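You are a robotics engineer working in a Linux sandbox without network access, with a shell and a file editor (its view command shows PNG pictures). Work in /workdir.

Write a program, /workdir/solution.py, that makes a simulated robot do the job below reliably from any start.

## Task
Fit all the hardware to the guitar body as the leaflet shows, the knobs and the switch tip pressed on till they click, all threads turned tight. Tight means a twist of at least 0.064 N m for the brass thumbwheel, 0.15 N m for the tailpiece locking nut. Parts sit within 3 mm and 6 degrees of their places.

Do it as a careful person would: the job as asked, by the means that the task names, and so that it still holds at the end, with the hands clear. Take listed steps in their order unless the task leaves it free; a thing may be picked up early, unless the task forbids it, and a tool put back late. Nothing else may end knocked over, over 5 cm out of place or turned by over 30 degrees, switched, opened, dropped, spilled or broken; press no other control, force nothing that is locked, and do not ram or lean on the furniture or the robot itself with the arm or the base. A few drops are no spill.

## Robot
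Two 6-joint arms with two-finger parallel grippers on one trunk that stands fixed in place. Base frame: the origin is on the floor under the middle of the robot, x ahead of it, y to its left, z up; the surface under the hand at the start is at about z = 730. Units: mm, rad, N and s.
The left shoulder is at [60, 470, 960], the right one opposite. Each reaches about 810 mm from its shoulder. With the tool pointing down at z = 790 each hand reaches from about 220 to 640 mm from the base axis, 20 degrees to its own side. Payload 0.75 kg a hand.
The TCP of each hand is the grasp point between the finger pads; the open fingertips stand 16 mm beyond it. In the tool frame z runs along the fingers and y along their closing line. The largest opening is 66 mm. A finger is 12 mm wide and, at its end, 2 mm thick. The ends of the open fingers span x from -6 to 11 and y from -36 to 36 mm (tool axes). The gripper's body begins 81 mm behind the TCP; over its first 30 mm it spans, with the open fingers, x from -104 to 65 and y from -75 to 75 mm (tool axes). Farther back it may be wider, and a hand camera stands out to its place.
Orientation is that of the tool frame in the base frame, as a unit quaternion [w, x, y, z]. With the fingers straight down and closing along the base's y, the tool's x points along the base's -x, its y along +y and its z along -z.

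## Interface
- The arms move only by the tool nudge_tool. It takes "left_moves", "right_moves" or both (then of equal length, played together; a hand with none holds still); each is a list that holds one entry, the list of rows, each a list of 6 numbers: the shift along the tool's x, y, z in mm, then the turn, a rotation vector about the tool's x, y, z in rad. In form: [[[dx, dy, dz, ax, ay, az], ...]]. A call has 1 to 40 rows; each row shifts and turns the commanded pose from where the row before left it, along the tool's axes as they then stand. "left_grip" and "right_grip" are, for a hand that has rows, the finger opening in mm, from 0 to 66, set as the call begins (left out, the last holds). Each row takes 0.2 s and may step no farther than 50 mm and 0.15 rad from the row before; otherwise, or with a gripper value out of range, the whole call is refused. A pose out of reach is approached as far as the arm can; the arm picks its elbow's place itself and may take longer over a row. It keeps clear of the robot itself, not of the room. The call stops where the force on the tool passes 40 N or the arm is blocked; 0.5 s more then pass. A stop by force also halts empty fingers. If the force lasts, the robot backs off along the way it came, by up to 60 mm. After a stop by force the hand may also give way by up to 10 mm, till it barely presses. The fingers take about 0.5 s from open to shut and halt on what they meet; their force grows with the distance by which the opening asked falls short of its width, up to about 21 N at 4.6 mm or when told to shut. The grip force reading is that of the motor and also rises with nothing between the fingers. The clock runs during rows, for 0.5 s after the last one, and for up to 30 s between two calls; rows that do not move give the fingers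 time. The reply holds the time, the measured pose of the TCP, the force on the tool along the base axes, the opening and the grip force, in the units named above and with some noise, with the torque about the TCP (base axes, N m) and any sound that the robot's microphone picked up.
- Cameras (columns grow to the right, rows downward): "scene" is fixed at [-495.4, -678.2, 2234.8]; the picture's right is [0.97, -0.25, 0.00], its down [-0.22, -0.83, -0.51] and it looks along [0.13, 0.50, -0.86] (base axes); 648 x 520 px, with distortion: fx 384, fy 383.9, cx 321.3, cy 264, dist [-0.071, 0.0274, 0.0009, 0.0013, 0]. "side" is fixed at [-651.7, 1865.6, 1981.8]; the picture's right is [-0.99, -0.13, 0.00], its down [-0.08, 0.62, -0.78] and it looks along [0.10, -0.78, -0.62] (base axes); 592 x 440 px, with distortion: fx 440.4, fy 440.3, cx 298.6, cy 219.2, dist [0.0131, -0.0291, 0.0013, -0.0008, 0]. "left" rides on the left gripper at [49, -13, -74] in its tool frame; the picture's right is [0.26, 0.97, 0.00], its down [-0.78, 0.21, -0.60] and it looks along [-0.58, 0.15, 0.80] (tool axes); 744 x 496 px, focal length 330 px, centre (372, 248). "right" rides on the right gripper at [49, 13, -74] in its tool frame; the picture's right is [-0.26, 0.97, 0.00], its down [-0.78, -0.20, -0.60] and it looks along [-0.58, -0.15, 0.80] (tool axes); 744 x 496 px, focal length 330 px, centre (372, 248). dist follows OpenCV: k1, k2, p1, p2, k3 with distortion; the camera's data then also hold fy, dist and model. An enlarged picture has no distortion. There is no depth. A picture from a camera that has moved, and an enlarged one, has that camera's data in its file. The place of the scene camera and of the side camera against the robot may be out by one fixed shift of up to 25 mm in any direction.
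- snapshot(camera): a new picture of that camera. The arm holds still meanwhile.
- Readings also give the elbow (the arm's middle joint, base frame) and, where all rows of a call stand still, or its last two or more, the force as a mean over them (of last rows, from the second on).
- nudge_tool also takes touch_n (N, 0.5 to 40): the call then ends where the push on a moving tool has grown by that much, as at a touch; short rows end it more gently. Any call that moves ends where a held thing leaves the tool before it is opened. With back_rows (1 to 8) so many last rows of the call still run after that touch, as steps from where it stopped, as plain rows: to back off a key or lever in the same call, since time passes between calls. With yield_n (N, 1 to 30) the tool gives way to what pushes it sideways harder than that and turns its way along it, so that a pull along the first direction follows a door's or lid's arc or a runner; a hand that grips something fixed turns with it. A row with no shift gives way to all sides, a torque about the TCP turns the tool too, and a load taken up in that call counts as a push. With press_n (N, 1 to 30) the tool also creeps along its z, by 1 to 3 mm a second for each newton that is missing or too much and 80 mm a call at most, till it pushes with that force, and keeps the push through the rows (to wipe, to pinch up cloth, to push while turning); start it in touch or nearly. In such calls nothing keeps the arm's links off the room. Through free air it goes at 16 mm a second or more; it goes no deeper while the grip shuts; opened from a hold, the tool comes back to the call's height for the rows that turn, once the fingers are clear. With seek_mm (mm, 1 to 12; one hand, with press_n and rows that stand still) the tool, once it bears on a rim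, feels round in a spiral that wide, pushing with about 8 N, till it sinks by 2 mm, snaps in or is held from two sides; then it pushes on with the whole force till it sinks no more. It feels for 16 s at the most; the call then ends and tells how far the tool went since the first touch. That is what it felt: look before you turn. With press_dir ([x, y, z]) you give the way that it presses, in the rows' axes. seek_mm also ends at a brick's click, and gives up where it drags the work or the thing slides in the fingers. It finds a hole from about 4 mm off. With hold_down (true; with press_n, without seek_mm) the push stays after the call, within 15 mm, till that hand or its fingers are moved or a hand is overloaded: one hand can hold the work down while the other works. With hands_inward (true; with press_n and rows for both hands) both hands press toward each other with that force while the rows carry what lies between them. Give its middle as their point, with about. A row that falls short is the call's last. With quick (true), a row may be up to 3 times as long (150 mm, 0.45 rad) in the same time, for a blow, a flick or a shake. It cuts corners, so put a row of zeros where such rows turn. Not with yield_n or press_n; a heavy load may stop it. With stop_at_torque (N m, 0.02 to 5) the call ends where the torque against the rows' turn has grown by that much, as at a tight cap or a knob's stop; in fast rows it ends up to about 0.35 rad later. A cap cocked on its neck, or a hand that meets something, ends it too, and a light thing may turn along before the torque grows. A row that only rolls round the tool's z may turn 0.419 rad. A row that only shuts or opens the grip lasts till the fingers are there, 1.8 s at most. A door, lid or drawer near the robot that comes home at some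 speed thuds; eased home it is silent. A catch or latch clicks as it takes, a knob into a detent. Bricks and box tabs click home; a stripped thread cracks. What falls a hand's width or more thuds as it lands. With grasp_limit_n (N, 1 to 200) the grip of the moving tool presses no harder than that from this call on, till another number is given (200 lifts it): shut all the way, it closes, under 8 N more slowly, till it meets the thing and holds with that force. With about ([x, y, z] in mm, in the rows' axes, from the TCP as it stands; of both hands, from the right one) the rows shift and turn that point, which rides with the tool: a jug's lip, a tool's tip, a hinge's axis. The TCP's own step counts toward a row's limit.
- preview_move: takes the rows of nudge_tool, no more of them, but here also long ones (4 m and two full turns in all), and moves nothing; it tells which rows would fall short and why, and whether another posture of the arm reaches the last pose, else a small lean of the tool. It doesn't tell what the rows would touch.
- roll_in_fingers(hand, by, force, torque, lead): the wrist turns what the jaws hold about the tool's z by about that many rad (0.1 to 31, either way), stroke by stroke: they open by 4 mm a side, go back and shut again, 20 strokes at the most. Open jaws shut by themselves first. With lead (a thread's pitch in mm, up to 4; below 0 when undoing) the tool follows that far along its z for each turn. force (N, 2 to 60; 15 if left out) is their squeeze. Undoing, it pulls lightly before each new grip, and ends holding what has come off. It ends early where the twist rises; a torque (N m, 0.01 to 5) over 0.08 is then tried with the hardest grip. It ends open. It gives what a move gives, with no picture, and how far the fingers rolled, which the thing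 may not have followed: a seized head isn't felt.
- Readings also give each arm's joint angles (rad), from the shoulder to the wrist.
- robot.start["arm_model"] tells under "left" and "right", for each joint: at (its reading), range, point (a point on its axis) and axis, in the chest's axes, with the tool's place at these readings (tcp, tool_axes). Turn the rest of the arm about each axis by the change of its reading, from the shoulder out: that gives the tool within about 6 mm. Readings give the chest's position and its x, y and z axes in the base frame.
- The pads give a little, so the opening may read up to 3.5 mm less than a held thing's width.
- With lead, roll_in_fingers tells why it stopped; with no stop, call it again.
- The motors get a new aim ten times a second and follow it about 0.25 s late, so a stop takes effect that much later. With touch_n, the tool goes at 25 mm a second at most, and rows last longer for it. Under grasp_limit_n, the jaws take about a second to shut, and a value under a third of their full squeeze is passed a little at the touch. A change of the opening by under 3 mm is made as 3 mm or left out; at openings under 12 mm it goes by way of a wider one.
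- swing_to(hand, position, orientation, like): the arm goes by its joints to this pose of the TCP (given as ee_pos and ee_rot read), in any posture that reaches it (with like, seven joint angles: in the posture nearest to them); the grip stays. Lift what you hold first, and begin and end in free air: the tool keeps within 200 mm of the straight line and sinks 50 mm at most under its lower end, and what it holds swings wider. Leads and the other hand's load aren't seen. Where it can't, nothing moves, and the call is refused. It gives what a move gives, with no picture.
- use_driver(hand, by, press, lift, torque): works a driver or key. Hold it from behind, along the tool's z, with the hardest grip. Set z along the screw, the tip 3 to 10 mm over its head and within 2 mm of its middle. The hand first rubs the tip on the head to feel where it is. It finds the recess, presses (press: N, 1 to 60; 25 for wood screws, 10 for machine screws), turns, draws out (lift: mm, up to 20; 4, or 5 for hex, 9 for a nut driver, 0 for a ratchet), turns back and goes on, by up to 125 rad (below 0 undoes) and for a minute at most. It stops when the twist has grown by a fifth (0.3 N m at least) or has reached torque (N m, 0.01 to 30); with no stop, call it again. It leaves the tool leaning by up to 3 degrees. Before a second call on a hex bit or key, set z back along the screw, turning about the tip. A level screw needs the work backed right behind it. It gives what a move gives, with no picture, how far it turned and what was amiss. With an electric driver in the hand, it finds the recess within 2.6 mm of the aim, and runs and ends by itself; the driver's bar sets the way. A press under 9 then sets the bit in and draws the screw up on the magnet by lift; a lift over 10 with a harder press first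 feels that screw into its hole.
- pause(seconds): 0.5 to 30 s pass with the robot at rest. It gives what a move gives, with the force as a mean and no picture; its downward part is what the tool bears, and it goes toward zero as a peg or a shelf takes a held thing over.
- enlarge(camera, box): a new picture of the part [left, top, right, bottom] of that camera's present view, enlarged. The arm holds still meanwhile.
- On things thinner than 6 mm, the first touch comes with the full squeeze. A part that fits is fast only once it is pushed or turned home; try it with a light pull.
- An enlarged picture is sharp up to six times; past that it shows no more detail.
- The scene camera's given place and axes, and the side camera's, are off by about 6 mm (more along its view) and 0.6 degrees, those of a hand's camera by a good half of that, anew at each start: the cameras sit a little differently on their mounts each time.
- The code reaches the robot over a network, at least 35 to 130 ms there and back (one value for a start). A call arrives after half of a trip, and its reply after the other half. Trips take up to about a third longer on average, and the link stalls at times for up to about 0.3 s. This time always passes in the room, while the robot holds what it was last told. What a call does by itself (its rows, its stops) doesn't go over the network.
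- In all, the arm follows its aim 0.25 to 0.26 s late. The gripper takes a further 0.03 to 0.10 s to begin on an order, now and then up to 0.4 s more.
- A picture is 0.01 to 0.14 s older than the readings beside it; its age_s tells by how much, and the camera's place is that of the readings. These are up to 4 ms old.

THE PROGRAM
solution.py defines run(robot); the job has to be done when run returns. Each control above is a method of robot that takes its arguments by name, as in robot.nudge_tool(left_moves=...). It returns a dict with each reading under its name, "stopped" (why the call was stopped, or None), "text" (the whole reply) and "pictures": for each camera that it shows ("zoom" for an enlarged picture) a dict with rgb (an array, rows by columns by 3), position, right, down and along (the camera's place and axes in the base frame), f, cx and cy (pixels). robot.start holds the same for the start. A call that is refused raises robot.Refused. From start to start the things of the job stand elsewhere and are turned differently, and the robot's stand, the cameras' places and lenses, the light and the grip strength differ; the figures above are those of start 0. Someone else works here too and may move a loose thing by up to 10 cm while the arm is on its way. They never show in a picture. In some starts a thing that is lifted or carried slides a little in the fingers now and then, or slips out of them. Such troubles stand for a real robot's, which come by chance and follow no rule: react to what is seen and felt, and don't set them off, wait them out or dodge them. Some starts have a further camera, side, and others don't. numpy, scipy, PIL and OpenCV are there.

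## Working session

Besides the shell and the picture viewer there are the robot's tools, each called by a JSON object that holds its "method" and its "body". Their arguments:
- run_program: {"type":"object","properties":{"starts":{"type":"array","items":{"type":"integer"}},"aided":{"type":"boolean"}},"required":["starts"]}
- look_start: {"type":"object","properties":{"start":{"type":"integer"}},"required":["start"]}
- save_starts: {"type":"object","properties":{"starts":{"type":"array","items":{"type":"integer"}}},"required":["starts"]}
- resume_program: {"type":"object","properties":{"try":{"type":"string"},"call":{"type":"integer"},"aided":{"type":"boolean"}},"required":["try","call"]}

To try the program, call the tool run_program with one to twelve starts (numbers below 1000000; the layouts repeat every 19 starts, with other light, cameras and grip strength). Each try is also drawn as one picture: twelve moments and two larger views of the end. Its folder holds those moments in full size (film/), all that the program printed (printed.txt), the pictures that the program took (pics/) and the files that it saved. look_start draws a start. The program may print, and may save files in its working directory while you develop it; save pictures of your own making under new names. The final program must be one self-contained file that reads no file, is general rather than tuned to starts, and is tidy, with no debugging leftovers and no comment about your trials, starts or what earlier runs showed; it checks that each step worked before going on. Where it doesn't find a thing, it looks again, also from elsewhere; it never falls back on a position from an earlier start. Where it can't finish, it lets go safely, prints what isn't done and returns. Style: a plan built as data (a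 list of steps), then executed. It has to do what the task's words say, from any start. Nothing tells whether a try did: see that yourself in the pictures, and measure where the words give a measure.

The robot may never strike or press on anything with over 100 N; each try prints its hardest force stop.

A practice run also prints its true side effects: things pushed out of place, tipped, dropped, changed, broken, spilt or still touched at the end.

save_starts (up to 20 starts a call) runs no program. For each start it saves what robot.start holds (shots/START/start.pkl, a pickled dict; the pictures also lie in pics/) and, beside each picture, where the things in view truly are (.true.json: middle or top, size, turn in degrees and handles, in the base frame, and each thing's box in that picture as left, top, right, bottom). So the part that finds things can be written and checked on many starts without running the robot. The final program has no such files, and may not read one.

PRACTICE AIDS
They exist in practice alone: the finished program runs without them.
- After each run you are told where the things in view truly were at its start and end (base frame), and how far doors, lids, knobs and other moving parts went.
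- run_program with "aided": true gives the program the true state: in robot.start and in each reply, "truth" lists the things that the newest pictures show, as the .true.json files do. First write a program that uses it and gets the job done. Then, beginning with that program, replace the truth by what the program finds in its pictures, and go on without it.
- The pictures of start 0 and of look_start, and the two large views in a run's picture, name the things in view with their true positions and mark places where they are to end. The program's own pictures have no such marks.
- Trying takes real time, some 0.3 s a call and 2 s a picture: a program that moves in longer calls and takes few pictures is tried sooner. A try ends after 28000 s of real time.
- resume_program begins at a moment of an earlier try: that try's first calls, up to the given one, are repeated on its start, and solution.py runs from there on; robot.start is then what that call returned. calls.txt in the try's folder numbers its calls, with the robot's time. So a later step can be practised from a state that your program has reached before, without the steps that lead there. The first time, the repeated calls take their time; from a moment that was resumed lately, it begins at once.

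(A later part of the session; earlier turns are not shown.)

```bash
cd /workdir; cat src/e_bench.py src/f_sight.py src/g_travel.py
```

```text
# ----------------------------------------------------------------------------
# What is known of the bench: the parts' poses, and a height map of everything on it.
# ----------------------------------------------------------------------------
MAP_CORNER, MAP_SIZE = np.array([-340, -660]), (760, 1320)
LEAFLET_X = 222


@dataclass(eq=False)
class Part:
    kind: Kind
    T: np.ndarray               # in the work frame; in the tool's frame while it is held
    colour: str = ""
    fitted: bool = False
    merit: float = 0.0          # how well it was recognised

    @property
    def middle(self):
        return apply(self.T, self.kind.middle)


def carried(poses, points):
    """Points, given in a frame, for many poses of that frame."""
    return points @ np.swapaxes(poses[..., :3, :3], -1, -2) + poses[..., None, :3, 3]


def poses_of(positions, axes):
    shape = np.broadcast_shapes(np.shape(positions)[:-1], axes.shape[:-2])
    T = np.tile(np.eye(4), (*shape, 1, 1))
    T[..., :3, :3], T[..., :3, 3] = axes, positions
    return T


def paint(heights, points, z):
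    corners = np.round((np.asarray(points)[:, :2] - MAP_CORNER)[:, ::-1] * 8).astype(np.int32)
    cv2.fillPoly(heights, [corners], float(z), shift=3)


def height_at(heights, points):
    i, j = np.moveaxis(np.round(points[..., :2] - MAP_CORNER).astype(int), -1, 0)
    return heights[np.clip(i, 0, MAP_SIZE[0] - 1), np.clip(j, 0, MAP_SIZE[1] - 1)]


def widened(heights, by):
    return cv2.dilate(heights, cv2.getStructuringElement(cv2.MORPH_ELLIPSE, (2 * by + 1, 2 * by + 1)))


def bare_heights():
    heights = np.full(MAP_SIZE, TABLE, np.float32)
    x0, x1, y0, y1 = BOARD
    paint(heights, rounded_box(x1 - x0, y1 - y0, 8)[0] + ((x0 + x1) / 2, (y0 + y1) / 2, 0), 0)
    paint(heights, binding(200)[0], TOP)
    for xy in CAVITIES:
        paint(heights, rounded_box(71, 39, 2)[0] + (*xy, 0), FLOOR)
    for x, y, length, width in BARS:
        paint(heights, rounded_box(length, width, 0.1)[0] + (x, y, 0), 7)
    for xy in PEGS:
        paint(heights, circle((*xy, 0), 5), 7)
    pins = [(POSTS, 6, 1.5), (POSTS, 2.5, 20.5), (STUDS, 7, 3), (STUDS, 3, 22),
            (VOLUME_POTS + TONE_POTS, 6, 2.6), (VOLUME_POTS + TONE_POTS, 3, 12),
            ([SWITCH], 16, 1), ([SWITCH], 7, 5), ([SWITCH], 1.8, 17)]
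    for places, radius, height in pins:
        for xy in places:
            paint(heights, circle((*xy, 0), radius), TOP + height)
    heights[LEAFLET_X - MAP_CORNER[0]:] = 300
    return heights


BARE = bare_heights()


class Bench:
    def __init__(self):
        self.parts = []

    def heights(self, without=None, loose=True):
        heights = BARE.copy()
        for part in self.parts:
            if part is not without and (loose or part.fitted):
                own = np.full(MAP_SIZE, TABLE, np.float32)
                corners = apply(part.T, part.kind.corners)
                paint(own, cv2.convexHull(corners[:, :2].astype(np.float32))[:, 0], corners[:, 2].max())
                heights = np.maximum(heights, own)
        return heights

    def in_sight(self, points, eye, without=None):
        """Which points nothing on the bench hides from the eye."""
        rises = np.array([1.5, 3, 4.5, 6, 8, 10, 12.5, 15, 18, 21, 25, 30, 36, 43, 50])
        way = eye - points
        on_way = points[:, None] + way[:, None] * rises[:, None] / np.maximum(way[:, None, 2:], 1)
        return (height_at(self.heights(without), on_way) < on_way[..., 2]).all(1)


# ----------------------------------------------------------------------------
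# Seeing: where a hand is against the guitar, and where a part is.
# ----------------------------------------------------------------------------
def find_guitar(view):
    """Searches a picture from high up for the guitar on its board; gives its pose as seen."""
    least = view.image.min(2)
    red, green, blue = np.moveaxis(view.image / (view.image.mean(2, keepdims=True) + 20), 2, 0)
    cues = np.clip(np.dstack([(least - cv2.morphologyEx(least, cv2.MORPH_OPEN, np.ones((9, 9)))) / 60,
                              ((green + blue) / 2 - red) / 0.2 * (green > 0.8 * blue),
                              (red - blue) / 0.4 - 1]), 0, 1).astype(np.float32)
    cell, half, span, eye = 4.0, np.array([300, 450]), 200, view.T[:3, 3]
    x, y = np.meshgrid(*[np.arange(-h - span, h + span, cell / 2) for h in half], indexing="ij")
    grid = np.dstack([x, y, np.full_like(x, TOP)])
    uv = view.project(grid)
    seen = view.sees(uv.reshape(-1, 2)).reshape(x.shape) & (view.depth(grid) > 20)
    above = cv2.resize(view.sample(uv, cues) * seen[..., None], None, fx=0.5, fy=0.5, interpolation=cv2.INTER_AREA)
    x0, x1, y0, y1 = BOARD
    body = binding(200)[0][:, :2]
    board = eye[:2] + (np.array([(x0, y0), (x1, y0), (x1, y1), (x0, y1)]) - eye[:2]) * (eye[2] - TOP) / eye[2]
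    best = -np.inf, None
    for yaw, scale in product(np.arange(-16, 17, 4) * DEG, (0.9, 0.95, 1.0, 1.05, 1.1)):
        R = about_axis(2, yaw)
        outline, slab = [((p @ R[:2, :2].T * scale + half) / cell)[:, ::-1].round().astype(np.int32)
                         for p in (body, board)]
        white, teal, warm = np.zeros((3, *(2 * half / cell).astype(int)), np.float32)
        cv2.polylines(white, [outline], False, 8)
        cv2.fillPoly(teal, [slab], 0.08)
        cv2.fillPoly(teal, [outline], -0.04)
        cv2.fillPoly(warm, [outline], 0.05)
        ridge = cv2.GaussianBlur(white, (0, 0), 1.8) - cv2.GaussianBlur(white, (0, 0), 5)
        pattern = np.dstack([ridge, teal - 0.04, warm - 0.02])
        _, score, _, (j, i) = cv2.minMaxLoc(cv2.matchTemplate(above, pattern, cv2.TM_CCORR))
        if score > best[0]:
            middle = np.array([i * cell - span, j * cell - span, TOP])
            best = score, pose(eye + (middle - eye) / scale - TOP * EZ, R)
    return best[1]


def look(arm, bench, search=False):
    """Takes a picture and corrects from the guitar's edges in it where the hand is thought to be."""
    H, prior = arm.doubt()
    view, tool = arm.view(), arm.tool
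    mask = view.mask([apply(tool @ arm.held.T, arm.held.kind.corners)], 6, view.hidden) if arm.held else view.hidden
    guess = find_guitar(view) if search else np.eye(4)
    E = GUITAR_EDGES[bench.in_sight(GUITAR_EDGES[:, :3], apply(inverse(guess), view.T[:3, 3]))]
    spread = np.sqrt(np.diag(prior))
    reach = 3 * view.f * (spread[:3].max() / max(view.T[2, 3] - TOP, 60) + spread[3:].max())
    fits = []
    for widen in (1, 2.5):
        rounds = [r for r in (25, 25, 16, 10, 6, 4) if r <= max(reach * widen, 6)] + [3, 2]
        fits.append(fit_edges([view], E, guess, np.linalg.inv(prior * widen ** 2), rounds, [mask],
                              tool[:3, 3], np.eye(4)))
        if fits[-1].support > 0.8:
            break
    fit = max(fits, key=lambda f: f.support)
    view.located = fit.support > 0.6 and fit.count >= 25
    if view.located:
        arm.correct(H, prior, inverse(fit.T) @ tool, fit.cov)
        view.T = arm.tool @ arm.mount
    view.fit, view.E, view.used = fit, E, mask
    return view


def close_up(arm, points):
    """An enlarged picture of the region of these points, given in the tool's frame; 4 pixels to a mm."""
    camera = (points - arm.mount[:3, 3]) @ arm.mount[:3, :3]
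    uv = 330 * camera[:, :2] / np.maximum(camera[:, 2:], 10) + (372, 248)
    whole = np.array([744, 496])
    size = whole * np.clip(((np.ptp(uv, axis=0) + 30) / whole).max(), 0.28, 0.9)
    corner = np.clip((uv.min(0) + uv.max(0) - size) / 2, 0, whole - size)
    return arm.view([int(v) for v in np.r_[corner, corner + size]], 4.0 * camera[:, 2].mean())


# ----------------------------------------------------------------------------
# Getting about, and looking round.
# ----------------------------------------------------------------------------
CRUISE = 88.0       # a hand on its way keeps all of itself and its load above this


def hand_points(arm):
    points = [finger_points(66), finger_points(0), BODY_POINTS]
    return np.vstack(points + ([apply(arm.held.T, arm.held.kind.corners)] if arm.held else []))


def raised(arm, T):
    return shifted(T, max(CRUISE - apply(T, hand_points(arm))[:, 2].min(), 0) * EZ)


def rise(arm):
    T = raised(arm, arm.tool)
    if T[2, 3] > arm.tool[2, 3] + 8:
        arm.move(T, 20, learn=0.1)


def travel(arm, T, grip=None):
    """Rises, goes across by the joints, and ends at or above pose T."""
    rise(arm)
    T = raised(arm, T)
    turn = arm.joints_for(T) - arm.q
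    count = int(1.5 * max(abs(turn).max() / 0.14, norm(gap(arm.tool, T)[:3]) / 45)) + 1
    shares = np.arange(1, count + 1) / count
    path = [arm.q + turn * s * s * (3 - 2 * s) for s in shares]
    lifted = arm.joints_for([raised(arm, arm.tool_at(q)) for q in path])
    arm.follow([high if abs(high - q).max() < 0.6 else q for q, high in zip(path, lifted)], grip, learn=0.1)


def effort(arm, q):
    return abs(q - arm.q) @ np.array([1, 1, 1, 0.5, 0.5, 0.3])


def viewpoints(arm, targets, distance):
    """Poses within reach from which the camera sees a target clear of the fingers, and their cost."""
    ray = arm.mount[:3, :3] @ unit([0, -50, 330])
    azimuth, lean = np.meshgrid(np.arange(16) * np.pi / 8, [-0.25, 0, 0.25, 0.5, 0.7])
    axes = pointing(azimuth.ravel(), lean.ravel()) @ rot(turn_onto(ray, EZ))
    poses = poses_of(np.reshape(targets, (-1, 1, 3)) - axes @ (distance * ray + arm.mount[:3, 3]), axes).reshape(-1, 4, 4)
    points, sight = carried(poses, hand_points(arm)[::3]), poses[:, :3, :3] @ ray
    poses[:, :3, 3] += sight * (np.maximum(CRUISE - points[..., 2].min(1), 0) / sight[:, 2])[:, None]
    q = arm.joints_for(poses)
    fine = (arm.chain.room(q) > 0.1) & (points[..., 0].max(1) < LEAFLET_X - 30)
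    return poses[fine], sight[fine], 0.15 * effort(arm, q[fine])


def unhidden(places, eyes):
    """Whether the guitar leaves the way from places to eyes free."""
    rays = eyes - places
    return height_at(BARE, places + rays * np.maximum(TOP - 1 - places[..., 2:], 0) / rays[..., 2:]) < np.maximum(
        TOP - 1, places[..., 2] + 1)


def covered(arm, poses, places):
    """For each pose of the tool, which places its camera would see well, with the fingers open."""
    eyes = (poses @ arm.mount)[:, None, :3, 3]
    uv = arm.open_view.project((places - eyes) @ poses[:, :3, :3] + arm.mount[:3, 3])
    free = arm.open_view.sees(uv.reshape(-1, 2), border=25).reshape(uv.shape[:2])
    return free & (unit(eyes - places)[..., 2] > 0.75) & unhidden(places, eyes)


def tour(arm, bench, places, distance=230):
    """Looks at these places from above, and gives the pictures."""
    places, views = np.c_[places, height_at(BARE, places)], []
    while len(places):
        poses, sight, cost = viewpoints(arm, places[::len(places) // 25 + 1], distance)
        seen = covered(arm, poses, places)
        if not seen.any():
            break
        best = int((seen.mean(1) * (1.2 - cost.clip(0, 1) * 0.4 - (1 + sight[:, 2]))).argmax())
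        travel(arm, poses[best], grip=66)
        views.append(look(arm, bench))
        places = places[~seen[best]]
    return views


def peer(arm, bench, middle, radius, way):
    """An enlarged picture of a place, looking as nearly as can be in the given direction."""
    poses, sight, cost = viewpoints(arm, middle, 170)
    if not len(poses):
        raise Trouble(f"the {arm.side} hand can't look at {middle.round()}")
    hidden = ~unhidden(middle - 4 * EZ, (poses @ arm.mount)[:, :3, 3])
    travel(arm, poses[(cost - 6 * sight @ unit(way) + 3 * hidden).argmin()], grip=66)
    look(arm, bench)
    return close_up(arm, apply(inverse(arm.tool), middle + radius * np.vstack([np.eye(3), -np.eye(3)])))


def grid(x0, x1, y0, y1, step):
    return np.array(list(product(np.arange(x0, x1 + 0.1, step), np.arange(y0, y1 + 0.1, step))))


def park(arm):
    side = np.sign(arm.chain.shoulder[1])
    arm.swing(arm.chain.inverse(pose((300, 400 * side, 1000), pointing(0, 0))))


def wake(arm, bench):
    """Finds the guitar with this hand's camera, and learns from it what the readings are off by."""
    side = np.sign(arm.chain.shoulder[1])
    for x, y, lean in ((350, 110, 0.05), (400, 60, 0.35), (420, 220, 0.1), (300, 20, 0.3)):
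        arm.swing(arm.chain.inverse(pose((x, side * y, 1070), pointing(-0.3 * side, lean))))
        if look(arm, bench, search=True).located:
            break
    else:
        raise Trouble(f"the {arm.side} hand's camera doesn't find the guitar")
    for distance, roll, pitch in ((300, 0.7, 1.2), (250, -0.6, 1.5), (200, 0.3, 0.8), (200, 1.6, 1.2)):
        poses, _, cost = viewpoints(arm, (-30, 50 * side, TOP), distance)
        q = arm.joints_for(poses)
        travel(arm, poses[(abs(q[:, 5] - side * roll) + abs(q[:, 4] - pitch) + cost).argmin()])
        look(arm, bench)
```

```bash
cd /workdir; cat src/h_find.py; cat dev/devlog.py dev/x7.py dev/det.py dev/rl.py dev/lib.py
```

```text
# ----------------------------------------------------------------------------
# Recognising loose parts in pictures.
# ----------------------------------------------------------------------------
CELL = 1.25
ON_SIDE = about_axis(1, np.pi / 2)
LEANS = np.array([np.eye(3)] + [rot(heading(a * np.pi / 6) * t * DEG) for t in range(4, 45, 4) for a in np.arange(12.0)])


def settled(kind, middle, axes, ground):
    """The pose, with about these axes, in which a part with its middle over this place lies lowest."""
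    axes = LEANS @ axes
    skin = (kind.skin - kind.middle) @ np.swapaxes(axes, 1, 2)
    level = (height_at(ground, skin + middle) - skin[..., 2]).max(1)
    best = int((level + 0.6 * (np.arange(len(level)) > 0)).argmin())
    return pose(np.r_[middle[:2], level[best]] - axes[best] @ kind.middle, axes[best])


def fit_part(views, kind, T, ground, reaches):
    """Fits a resting part to the views. It is free to lean where the ground under it isn't flat."""
    middle = apply(T, kind.middle)
    uneven = np.ptp(height_at(ground, apply(T, kind.skin))) > 1
    lean = 0.1 if uneven else 0.01
    masks = [behind_guitar(view) if middle[2] < FLOOR else view.hidden for view in views]
    fit = fit_edges(views, kind.edges, T, [4, 4, 2 if uneven else 0.7, lean, lean, 0.25], reaches, masks, middle)
    return Part(kind, fit.T, merit=(fit.support + fit.worst) / 2 * min(1.0, 0.6 + 0.6 * fit.seen))


def behind_guitar(view):
    mask, outline = view.hidden.copy(), np.c_[BINDING, np.full(len(BINDING), TOP)]
    if view.depth(outline).min() > 5:
        cv2.fillPoly(mask, [np.clip(view.project(outline), -2e4, 2e4).round().astype(np.int32)], 1)
    return mask


def colours(views, points, normals):
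    """The colours of points of a surface, in each view that faces them."""
    found = [np.zeros((0, 3))]
    for view in views:
        uv = view.project(points)
        found.append(view.sample(uv[None])[0][view.sees(uv) & ((unit(view.T[:3, 3] - points) * normals).sum(1) > 0.2)])
    return np.vstack(found)


def shade(views, part):
    """Whether a knob is white or black: its top may glare, so the darker of its skin tells."""
    kind, R = part.kind, part.T[:3, :3]
    wall = colours(views, apply(part.T, kind.points + kind.middle), kind.normals @ R.T)
    top = colours(views, apply(part.T, 0.7 * kind.points + 2 * kind.middle), R[:, 2])
    dark = min([np.median(c.mean(1)) for c in (wall, top) if len(c) > 5], default=128)
    return "black" if dark < 72 else "white"


def overlap(a, b):
    boxes = [cv2.convexHull(apply(p.T, p.kind.corners)[:, :2].astype(np.float32)) for p in (a, b)]
    return cv2.intersectConvexConvex(*boxes)[0] / min(cv2.contourArea(box) for box in boxes)


# -- From afar: matching outlines from above

def doubled(x, y):
    """Directions as unit vectors of twice their angle, so that opposite ones are alike."""
    return unit(np.stack([(x * x - y * y).sum(-1), (2 * x * y).sum(-1)], -1))


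def edge_map(view, level):
    """The picture's edges as if they lay at this level, seen from above; and the map's corner."""
    eye = view.T[:3, 3]
    low = np.maximum(eye[:2] - (eye[2] - level), (-250, -510))
    high = np.minimum(eye[:2] + (eye[2] - level), (LEAFLET_X, 510))
    x, y = np.meshgrid(*[np.arange(a, max(b, a + 160), CELL) for a, b in zip(low, high)], indexing="ij")
    uv = view.project(np.dstack([x, y, np.full_like(x, level)]))
    seen = view.sees(uv.reshape(-1, 2), behind_guitar(view) if level < FLOOR else None, 5).reshape(x.shape)
    across, along = np.gradient(view.sample(uv), axis=(0, 1))
    size = np.sqrt((across ** 2 + along ** 2).sum(-1))
    found = doubled(across, along) * (np.clip((size - 3) / 9, 0, 1) * seen)[..., None]
    return cv2.GaussianBlur(found.astype(np.float32), (0, 0), 0.8), np.r_[low, level]


def outlines(kind):
    """The ways a part may lie: its yaws, its axes, its outline from above, and the height of that."""
    yield range(0, 180, 180 if kind.round else 6), np.eye(3), np.vstack([kind.ring, kind.marks]), kind.height
    if kind.bore:
        yield range(0, 180, 20), ON_SIDE, rim(kind.height, kind.width, 1.0, (0, 0, 0), step=1.2), kind.width / 2


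def guesses(view, found, corner, kind, ground):
    """Poses at which a part's outline matches an edge map best."""
    eye, half = view.T[:3, 3], int(kind.length * 0.62 / CELL) + 3
    for yaws, face, outline, height in outlines(kind):
        scale = (eye[2] - corner[2]) / (eye[2] - corner[2] + 8 - height)
        yaws, scores = about_axis(2, np.array(yaws) * DEG), []
        for yaw in yaws:
            E = moved(outline, pose(R=yaw))
            pattern = np.zeros((2 * half + 1, 2 * half + 1, 2), np.float32)
            np.add.at(pattern, tuple(np.round(E[:, :2] * scale / CELL).astype(int).T + half),
                      doubled(E[:, 6:7], E[:, 7:8]) / len(E))
            scores.append(cv2.matchTemplate(found, pattern, cv2.TM_CCORR))
        best, which = np.max(scores, axis=0), np.argmax(scores, axis=0)
        peaks = np.argwhere((best == cv2.dilate(best, np.ones((9, 9)))) & (best > 0.26))
        for i, j in sorted(peaks, key=lambda p: -best[tuple(p)])[:24 if kind.round else 3]:
            place = corner + CELL * np.array([i + half, j + half, 0])
            axes, above, middle = yaws[which[i, j]] @ face, kind.middle * (face is not ON_SIDE), place
            for _ in range(2):
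                T = settled(kind, middle, axes, ground)
                top = apply(T, kind.middle + above)[2]
                middle = eye + (place - eye) * (top - eye[2]) / (place[2] - eye[2]) - T[:3, :3] @ above
            if abs(top - corner[2]) < 24:
                yield settled(kind, middle, axes, ground)


def recognise(views, bench, known=(), levels=(8,)):
    """The parts that these views show besides the known ones. Large ones come first, and hide small ones."""
    ground, parts = bench.heights(loose=False), list(known)
    maps = [(view, *edge_map(view, level)) for view in views for level in levels]
    for kinds, least in (([SURROUND, PICKUP, TAILPIECE, BRIDGE], 0.5), ([SHIM], 0.5), ([KNOB, WHEEL, NUT, TIP], 0.25)):
        tried, fitted = [], []
        for (view, found, corner), kind in product(maps, kinds):
            for T in guesses(view, found, corner, kind, ground):
                guess = Part(kind, T)
                if any(overlap(guess, p) > 0.4 for p in parts if norm(p.middle - guess.middle) < 70) or any(
                        p.kind is kind and norm(p.middle - guess.middle) < 2 and abs(p.T[:3, 2] @ T[:3, 2]) > 0.98
                        and abs(p.T[:3, 0] @ T[:3, 0]) > 0.98 for p in tried):
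                    continue
                tried.append(guess)
                near = [v for v in views if v is view or (v.sees(v.project([guess.middle]))[0]
                                                          and unit(v.T[:3, 3] - guess.middle)[2] > 0.65)]
                part = fit_part(near, kind, T, ground, (6, 4, 2))
                if part.merit > least and not is_bare(near, part):
                    part.colour = shade(near, part) if kind is KNOB else ""
                    fitted.append(part)
        for part in sorted(fitted, key=lambda p: -p.merit - 0.004 * p.kind.width):
            if all(overlap(part, p) < 0.25 for p in parts):
                parts.append(part)
    return parts[len(known):]


def is_bare(views, part):
    """Whether a supposed part is only the board's teal, or something that is fixed to the bench."""
    kind = part.kind
    inside = colours(views, apply(part.T, kind.points * (0.93 if kind is SURROUND else 0.5) + 2 * kind.middle
                                  if abs(part.T[2, 2]) > 0.7 else kind.middle + 0.3 * kind.points), EZ)
    teal = (inside[:, 1] + inside[:, 2]) / 2 - inside[:, 0] > 0.22 * inside.mean(1) + 6
    fixed = np.array(POSTS + STUDS + VOLUME_POTS + TONE_POTS + [SWITCH])
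    return not len(inside) or teal.mean() > 0.6 or (kind.round and np.linalg.norm(fixed - part.middle[:2], axis=1).min() < 6)


# -- From near: trying every way a small part may lie at a place

def slid(views, kind, T, reach):
    """Pose T, slid over the ground to where the part's edges match the views best, and how well."""
    ticks = np.arange(-reach, reach + 0.1, 0.75)
    shifts, score = np.array(list(product(ticks, ticks, [0]))), 0
    for view in views:
        eye = apply(inverse(T), view.T[:3, 3])
        E = moved(kind.edges(eye, 0.6), T)
        E = E[::len(E) // 60 + 1]
        normal = in_picture(view, E)[1] * 0.55 * view.f / norm(eye)
        uv = view.project(E[:, :3] + shifts[:, None])
        slope = view.sample(uv + normal) - view.sample(uv - normal)
        seen = view.sees(uv.reshape(-1, 2)).reshape(uv.shape[:2])
        score = score + np.where(seen, np.minimum(strength(slope, E[None, :, 9:12]), 24) / 24, 0.3).mean(1) / len(views)
    return shifted(T, shifts[score.argmax()]), score.max()


def identify(views, middle, ground):
    """The small part that close views show near a place."""
    starts = []
    for kind in (KNOB, WHEEL, NUT, TIP):
        ways = [np.eye(3)] + [about_axis(2, a * DEG) @ ON_SIDE for a in range(0, 180, 15) if kind.bore]
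        poses = [settled(kind, middle, axes, ground) for axes in ways]
        for out in heading(np.arange(6) * np.pi / 3):
            T = settled(kind, middle + 4 * out, np.eye(3), ground)
            poses += [T] * all(norm(gap(T, other)[2:] * (0.03, 1, 1, 0)) > 0.1 for other in poses)
        found = sorted((slid(views, kind, T, 6) for T in poses), key=lambda pair: -pair[1])
        for T, _ in found[:3]:
            axes = np.eye(3) if T[2, 2] > 0.6 else about_axis(2, np.arctan2(T[1, 2], T[0, 2])) @ ON_SIDE
            starts += [(kind, T), (kind, settled(kind, apply(T, kind.middle), axes, ground))]
    parts = [fit_part(views, kind, T, ground, (8, 5, 3, 2)) for kind, T in starts]
    part = max(parts, key=lambda p: p.merit + 0.004 * p.kind.width)
    part.colour, part.all = shade(views, part) if part.kind is KNOB else "", parts
    return part


def hole_signs(views, part):
    """For a cap's lower and upper end: how much its middle stands out as a hole; None if not seen."""
    kind, signs = part.kind, []
    out = heading(np.arange(24) * np.pi / 12)
    for z, way in ((0, -1), (kind.height, 1)):
        best = None
        for view in views:
            facing = way * unit(view.T[:3, 3] - part.middle) @ part.T[:3, 2]
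            inner, outer = (colours([view], apply(part.T, out * r + z * EZ), way * part.T[:3, 2])
                            for r in (0.6 * kind.bore, kind.bore + 1.3))
            if facing > 0.33 and min(len(inner), len(outer)) > 12:
                face = np.median(outer, axis=0)
                best = max(best or 0, np.percentile(np.linalg.norm(inner - face, axis=1), 60) / (norm(face) + 40))
        signs.append(best)
    return signs




# ---- DEV ONLY
import pickle, time, os, traceback
np.set_printoptions(precision=2, suppress=True, linewidth=200)
LOG = []
class Tap:
    def __init__(s, r):
        s.r = r; s.start = r.start; s.Refused = r.Refused; s.n = 0; s.pic = 0; s.t = 0
    def __getattr__(s, name):
        def f(**k):
            r = getattr(s.r, name)(**k); s.n += 1
            if name in ('snapshot', 'enlarge'): s.pic += 1
            if r.get('t'): s.t = r['t']
            LOG.append(('call', s.n, name, k, {a: b for a, b in r.items() if a != 'pictures'}))
            return r
        return f
def note(tag, **k): LOG.append((tag, k))
def save_log(): pickle.dump(LOG, open('log.pkl', 'wb'))
def overlay(name, view, sets, sc=1):
    im = view.rgb[:, :, ::-1].copy()
    if sc != 1: im = cv2.resize(im, None, fx=sc, fy=sc, interpolation=cv2.INTER_CUBIC)
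    for E, col, mask in sets:
        uv = view.project(E[:, :3]); ok = view.sees(uv, mask) & (view.depth(E[:, :3]) > 20)
        for p in uv[ok]: cv2.circle(im, tuple(int(x) for x in ((p + 0.5) * sc - 0.5) * 16), 14, col, -1, cv2.LINE_AA, 4)
    cv2.imwrite(name + '.jpg', im, [cv2.IMWRITE_JPEG_QUALITY, 90])
_follow = Arm.follow
def follow(s, path, grip=None, learn=0.2, **o):
    q0, lead = s.q.copy(), s.slack.copy(); r = _follow(s, path, grip, learn, **o)
    note('follow', side=s.side, q0=q0, path=np.array(path), q=s.q.copy(), aim=s.aim.copy(), sag=lead, learn=learn, call=s.robot.n, miss=gap(s.tool, s.tool_at(path[-1])))
    return r
Arm.follow = follow
_view = Arm.view
def view(s, box=None, f=None):
    v = _view(s, box, f); v.pic = s.robot.pic
    note('view', side=s.side, pic=v.pic, q=s.q.copy(), T=v.T.copy(), mount=s.mount, opening=s.opening, f=v.f, centre=v.centre, shape=v.rgb.shape, held=s.held and (s.held.kind.name, s.held.T.copy()), call=s.robot.n)
    return v
Arm.view = view
_look = look
def look(arm, bench, search=False):
    T = arm.tool; v = _look(arm, bench, search)
    note('look', side=arm.side, pic=v.pic, T=v.T.copy(), tool=arm.tool, q=arm.q.copy(), step=gap(T, arm.tool), support=v.fit.support, count=v.fit.count, located=v.located, cov=v.fit.cov, error=arm.error.copy())
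    if VERBOSE or not v.located: print(f'  look {arm.side[0]} p{v.pic} c{arm.robot.n} sup {v.fit.support:.2f} n{v.fit.count}', gap(T, arm.tool)[:3], np.degrees(gap(T, arm.tool)[3:]), 'sd', np.sqrt(np.diag(v.fit.cov))[:3])
    if not v.located or v.fit.support < 0.8: overlay(f'look{v.pic:03d}', v, [(v.E, (0, 255, 0), v.used)])
    return v
VERBOSE = True

def sounds(arm):
    return [l for l in arm.heard.split('\n') if not l.startswith(('left', 'right', 'chest', 't:'))]
import io
class _P(pickle.Pickler):
    def persistent_id(s, o):
        if isinstance(o, Tap): return ('robot',)
        if isinstance(o, type) and globals().get(o.__name__) is o and o.__module__ == __name__: return ('g', o.__name__)
        if isinstance(o, Kind): return ('g', [k for k, v in globals().items() if v is o][0])
def keep(name, robot, *things):
    _P(open(f'/workdir/dev/state_{name}.pkl', 'wb')).dump(things); print('KEPT', name, 'at call', robot.n)
def back(name, robot):
    class U(pickle.Unpickler):
        def persistent_load(s, i): return robot if i[0] == 'robot' else globals()[i[1]]
    return U(open(f'/workdir/dev/state_{name}.pkl', 'rb')).load()
VERBOSE = False
def body(robot):
    s = int(os.getcwd().split('start')[1]) % 19; TR = pickle.load(open('/workdir/dev/TRUTH.pkl','rb'))[s]
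    bench = Bench(); A, R = Arm(robot,'left'), Arm(robot,'right')
    A.calibrate_mount(robot.start['pictures'][A.side]); park(R); wake(A, bench)
    zone = grid(-195,165,0,450,30); zone = zone[height_at(BARE, zone) < 20]
    n = robot.pic; note('tour', side=A.side, pic=n); vs = tour(A, bench, zone); note('tourend', side=A.side, pic=robot.pic); print(len(vs))
    for t in TR:
        if t['c'][1] > 0 and ('tip' in t['name'] or 'nut' in t['name'] and t['c'][1]>340 or 'knob' in t['name'] and t['c'][2]<5):
            a = np.radians(t['yaw']) if t['tilt'] == 90 else 0.6
            for k in (0, np.pi if t['tilt'] == 90 else 2.0):
                z = peer(A, bench, t['c']+np.random.randn(3)*2, 25, heading(np.array(a+k))*0.85-EZ); note('peer', pic=z.pic, truth=t)
def run(robot):
    try: body(Tap(robot))
    except Exception: traceback.print_exc(file=__import__('sys').stdout)
    save_log()
from rl import *
import pickle,time
TR=pickle.load(open('/workdir/dev/TRUTH.pkl','rb'))
NAME={'thumb':WHEEL,'nut':NUT,'knob':KNOB,'tip':TIP,'bridge':BRIDGE,'tailpiece bar':TAILPIECE,'shim':SHIM,'nickel':PICKUP,'surround':SURROUND}
def kind_of(t): return [k for w,k in NAME.items() if w in t['name']][0]
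def tours(run):
    d,L=getlog(run);V={n[1]['pic']:n[1] for n in L if n[0]=='view'};K={n[1]['pic']:n[1] for n in L if n[0]=='look'}
    a=[n[1]['pic'] for n in L if n[0]=='tour'];b=[n[1]['pic'] for n in L if n[0]=='tourend']
    for i,j in zip(a,b):
        vs=[]
        for p in range(i+1,j+1):
            v=getview(d,V[p]);v.T=K[p]['T'];v.pic=p;vs.append(v)
        yield V[j]['side'],vs
RUNS=[os.path.basename(d) for d in sorted(glob.glob('/workdir/runs/02[123]_*'))]
def peers():
    for run in [os.path.basename(d) for d in sorted(glob.glob('/workdir/runs/024_*'))]:
        d,L=getlog(run);V={n[1]['pic']:n[1] for n in L if n[0]=='view'};P=[n[1] for n in L if n[0]=='peer']
        for a,b in zip(P[::2],P[1::2]): yield run,a['truth'],[getview(d,V[x['pic']],4*norm(V[x['pic']]['T'][:3,3]-a['truth']['c'])/V[x['pic']]['f']) for x in (a,b)]
from lib import *
def getlog(run):
    d=glob.glob(f'/workdir/runs/{run}*')[0];return d,pickle.load(open(d+'/log.pkl','rb'))
def getview(d,n,scale=1.0):
    f=[p for p in sorted(glob.glob(f"{d}/pics/*.png"),key=lambda p:int(os.path.basename(p).split('_')[0])) if not os.path.basename(p).startswith('000_')][n['pic']-1]
    im=cv2.imread(f)[:,:,::-1]
    if 'shape' in n: im=cv2.resize(im,n['shape'][1::-1],interpolation=cv2.INTER_AREA)
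    v=View(dict(rgb=im,f=n['f'],cx=n['centre'][0]+.5,cy=n['centre'][1]+.5),n['mount'],scale)
    v.hidden=v.mask(finger_solids(n['opening']),v.f/130);v.T=n['T'];return v
S0=pickle.load(open('/workdir/runs/008_start11/log.pkl','rb'))[0][2]
CH={h:Chain(S0['arm_model'][h],np.array([0,0,960.])) for h in('left','right')}
import sys,glob,os
sys.path.insert(0,'/workdir/dev')
from load import *
for f in sorted(glob.glob('/workdir/src/*.py')): exec(compile(open(f).read(),f,'exec'))
np.set_printoptions(precision=2,suppress=True,linewidth=200)
def mkview(v,T=None):
    return View(dict(rgb=img(v),f=v['f'],cx=v['cx'],cy=v['cy']),pose(v['p'],Rotation.from_matrix(v['R']).as_matrix()) if T is None else T)
def draw(view,E,im=None,col=(0,255,0),sc=1,mask=None):
    if im is None:
        im=view.rgb[:,:,::-1].copy()
        if sc!=1: im=cv2.resize(im,None,fx=sc,fy=sc,interpolation=cv2.INTER_CUBIC)
    uv=view.project(E[:,:3]);ok=view.sees(uv,mask)&(view.depth(E[:,:3])>20)
    for p in uv[ok]: cv2.circle(im,tuple(int(x) for x in ((p+0.5)*sc-0.5)*16),16,col,-1,cv2.LINE_AA,4)
    return im
def tile(ims,cols,out='/workdir/pics/m.png',w=None):
    if w: ims=[cv2.resize(i,(w,int(w*i.shape[0]/i.shape[1])),interpolation=cv2.INTER_AREA) for i in ims]
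    H=max(i.shape[0] for i in ims);W=max(i.shape[1] for i in ims)
    ims=[cv2.copyMakeBorder(i,0,H-i.shape[0],0,W-i.shape[1],cv2.BORDER_CONSTANT) for i in ims]
    while len(ims)%cols: ims.append(ims[0]*0)
    cv2.imwrite(out,np.vstack([np.hstack(ims[i:i+cols]) for i in range(0,len(ims),cols)]))
```

```bash
cd /workdir; cat dev/mech.py; cat /tmp/t.py; cat /tmp/u.py
```

```text
VERBOSE = False
def lift_to(arm, T, grip=None):
    q1 = arm.joints_for(T); n = int(np.ceil(1.5*max(abs(q1-arm.q).max()/0.13, norm(gap(arm.tool,T)[:3])/40)))+1
    assert arm.chain.room(q1) > -0.1, q1
    s = np.arange(1,n+1)/n; s = s*s*(3-2*s)
    arm.follow([arm.q+(q1-arm.q)*k for k in s], grip, learn=0.1)
def up(arm, z=110):
    T = arm.tool
    if T[2,3] < z: arm.move(shifted(T, (z-T[2,3])*EZ), 25, learn=0.1)
def tool_over(point, az, tilt=0, x=PAD_X):
    G = pose(R=pointing(az,tilt)); return shifted(G, np.array(point,float)-apply(G,(x,0,16)))
def boot(robot):
    bench = Bench(); L, R = Arm(robot,'left'), Arm(robot,'right')
    for A in (L,R): A.calibrate_mount(robot.start['pictures'][A.side])
    park(R); park(L); return bench, L, R
def park(A):
    A.swing(A.chain.inverse(pose((300,400*np.sign(A.chain.shoulder[1]),1000), pointing(0,0))))
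def wake(A, bench):
    s = np.sign(A.chain.shoulder[1])
    A.swing(A.chain.inverse(pose((330,150 if s>0 else -40,1080), pointing(-0.25*s,0)))); A.grip(0)
    look(A, bench, True)
    for p,a,t in (((-90,150,260),-0.9,0.1),((-20,150,200),-1.6,0.),((-40,120,200),0.6,-0.1),((-40,200,160),-0.3,0.4)):
        lift_to(A, pose(np.array(p)*(1,s,1),pointing(a*s,t))); look(A,bench)
def inhand(A, tag=None):
    part = A.held; K = part.kind
    z = close_up(A, apply(part.T, K.corners)); z.T = A.mount
    f = fit_edges([z], K.edges, part.T, [1.5,.7,1.0,.02,.06,.01], (16,10,6,4,3,2), about=apply(part.T,K.middle))
    print('  in hand', gap(part.T,f.T)[:3], np.degrees(gap(part.T,f.T)[3:]), '%.2f'%f.support); part.T = f.T
    overlay(f'hand{z.pic:03d}', z, [(moved(K.edges(apply(inverse(f.T),z.T[:3,3])),f.T),(0,255,0),None)])
def pick(A, bench, part, az, tip, tilt=0, x=PAD_X, spread=[3,3,.7,.01,.01,.05]):
    K = part.kind; up(A)
    def goal():
        a = az
        if not K.round:
            a = np.arctan2(part.T[1,0],part.T[0,0]); a = az+wrap(a-az,np.pi)
        return tool_over(apply(part.T,(0,0,tip)), a, tilt, x)
    lift_to(A, shifted(goal(), 100*EZ), grip=min(K.width+16,66)); A.move(shifted(goal(), (25+K.height)*EZ)); v = look(A,bench)
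    z = close_up(A, apply(inverse(A.tool)@part.T, K.corners))
    f = fit_edges([v], K.edges, part.T, spread, (10,6,4,3)); f = fit_edges([v,z], K.edges, f.T, spread, (6,4,3,2), mean=part.T); print(K.name, f.T[:3,3], '%.2f'%f.support); part.T = f.T
    overlay(f'part{z.pic:03d}', z, [(moved(K.edges(apply(inverse(f.T),z.T[:3,3])),f.T),(0,255,0),None)])
    g = goal(); A.move(shifted(g,4*EZ), 8); A.move(g, 3); print('  miss', gap(g,A.tool)[:3])
    before = A.tool
    A.grip(0); print('  width', A.opening, 'moved', gap(before,A.tool)[:3]); part.T = inverse(A.tool)@part.T; A.held = part
    part.T[1,3] -= apply(part.T,K.middle)[1]
    A.move(shifted(A.tool, 22*EZ), 5); inhand(A); up(A)
def seat_for(A, xyz, az):
    """pose of the held part, upright at xyz, with the tool's azimuth about az"""
    part = A.held
    if not part.kind.round:
        c = [pose(xyz, about_axis(2,a)) for a in (0,np.pi)]
        return max(c, key=lambda S: -(S@inverse(part.T))[:3,0]@heading(np.array(az)))
    G = inverse(part.T); a = np.arctan2(G[1,1],G[0,1])-np.pi/2
    return pose(xyz, about_axis(2,az-a))
def insert(A, bench, xy, top, az, first=3.0, need=1.2, tries=12):
    part = A.held
    at = lambda h, off=np.zeros(3): shifted(seat_for(A,(*xy,top),az),h*EZ+off)@inverse(part.T); P = lambda: part.T[:3,3]
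    where = lambda: (A.tool@part.T)[:3,3]-(*xy,top)
    lift_to(A, at(50)); A.move(at(10)); look(A,bench); inhand(A)
    for k in range(tries):
        A.move(at(3),4,P()); a = where()
        A.move(at(-first),2,P(),learn=0); b = where(); print('  peck',k,a,b,A.force,sounds(A))
        if b[2] < -need: return True
        A.move(at(7),6,P(),learn=0.1)
        if k%3==2: look(A,bench); inhand(A)
def sink(A, xy, z, az, forces=(2,4)):
    part = A.held; where = lambda: (A.tool@part.T)[:3,3]-(*xy,0)
    goal = where()[2]
    while goal - where()[2] > -3.5:
        goal -= 3
        A.move(seat_for(A,(*xy,goal),az)@inverse(part.T),2,part.T[:3,3],learn=0); print('  sink %.1f'%goal,where(),A.force,sounds(A))
        if goal < z-6: break
    for f in forces: A.press(f, part.T[:3,3]); print('  press',f,where(),A.force,sounds(A))
def release(A, bench, extra=8):
    part = A.held; part.T = A.tool@part.T; A.held = None
    A.send([A.holding(A.q)]); A.grip(min(66,part.kind.width+extra)); A.move(shifted(A.tool,25*EZ),6)
    v = look(A,bench); K = part.kind
    z = close_up(A, apply(inverse(A.tool)@part.T, K.corners))
    f = fit_edges([z], K.edges, part.T, [1,1,3,.05,.05,.03], (16,10,6,4,3,2)); part.T = f.T
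    print('  left at', f.T[:3,3], np.degrees(f.T[:2,2]), '%.2f'%f.support)
    overlay(f'left{z.pic:03d}', z, [(moved(K.edges(apply(inverse(f.T),z.T[:3,3])),f.T),(0,255,0),None)])
def twist(A, xy, by, push=0., step=0.14, **o):
    """turns the tool clockwise (seen from above) about an upright axis"""
    T = A.tool; n = int(np.ceil(abs(by)/step))
    path = A.joints_for([shifted(turned(T, -EZ*by*k/n, np.r_[xy,0.]), -push*k/n*EZ) for k in range(1,n+1)])
    assert A.chain.room(path).min() > -0.1
    return A.follow(path, learn=0, **o)
def screw(A, bench, xy, tip_lo, lead=0.12, most=14):
    part = A.held; wide = part.kind.width+18; z = apply(A.tool,(PAD_X,0,16))[2]
    def show(tag): print(' ', tag, 'q5 %.2f'%A.q[5], 'Mz', A.torque[2], apply(inverse(A.tool),(*xy,z+2))[:2], 'tip %.1f'%apply(A.tool,(PAD_X,0,16))[2], A.opening, sounds(A))
    def regrip(q5):
        A.send([A.holding(A.q)], grip=wide); A.roll(q5-A.q[5])
        a = np.arctan2(A.tool[1,1],A.tool[0,1])-np.pi/2
        A.move(tool_over((*xy,z),a),3,learn=0.1); A.grip(0)
    for stroke in range(most):
        if stroke: regrip(-2.6)
        by = 2.6-A.q[5]; z = max(tip_lo, z-lead*by)
        hit = twist(A, xy, by, apply(A.tool,(PAD_X,0,16))[2]-z, stop_at_torque=0.08); show(f'stroke {stroke}')
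        if hit:
            m = []
            regrip(0)
            for k in range(3): A.roll(0.08); m.append(A.torque[2])
            print('  final', m, sounds(A))
            if max(m) > 0.3: break
    part.T = inverse(A.tool)@pose((*xy,z-0.5 if part.kind is WHEEL else 57)); release(A, bench)
def run(robot):
    try: body(Tap(robot))
    except Exception: traceback.print_exc(file=__import__('sys').stdout)
    save_log()
from det import *
import sys
cv2.setNumThreads(1);R=[]
for run in (RUNS[::2]+['023_start30','022_start29','023_start35']+[os.path.basename(d) for d in sorted(glob.glob('/workdir/runs/024_*'))])[int(sys.argv[1])::2]:
    s=int(run.split('start')[1])%19
    for side,vs in tours(run):
        t0=time.time();P=recognise(vs,Bench());t0=time.time()-t0
        for t in TR[s]:
            if (t['c'][1]>0)!=(side=='left'): continue
            m=sorted([p for p in P if norm(p.middle-t['c'])<9],key=lambda p:norm(p.middle-t['c']))
            if not m:
                if not (run<'024' and 0<t['c'][1]<200): R.append(('MISS',run[-2:],t['name'][:14],t['c'].astype(int).tolist(),0))
                continue
            p=m[0];P.remove(p)
            R.append(('OK' if p.kind is kind_of(t) and p.colour in t['name'] else 'WRONG',run[-2:],t['name'][:14],p.colour+p.kind.name[:4],round(p.merit,2)))
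        R+=[('FP',run[-2:],p.kind.name[:4],p.middle.astype(int).tolist(),round(p.merit,2)) for p in P if (p.middle[1]>0)==(side=='left')]
pickle.dump(R,open('/tmp/o'+sys.argv[1],'wb'))
import pickle,numpy as np
R=pickle.load(open('/tmp/o0','rb'))+pickle.load(open('/tmp/o1','rb'))
for k in('MISS','WRONG'): print([r[1:] for r in R if r[0]==k])
for k in sorted({r[3] for r in R if r[0]=='OK'}): print(k,sorted(r[4] for r in R if r[0]=='OK' and r[3]==k)[:5],end='; ')
F=sorted([r[1:] for r in R if r[0]=='FP'],key=lambda r:-r[3]);print('\nFP',len(F),[sum(f[3]>x for f in F) for x in(.4,.45,.5)],F[:16])
```

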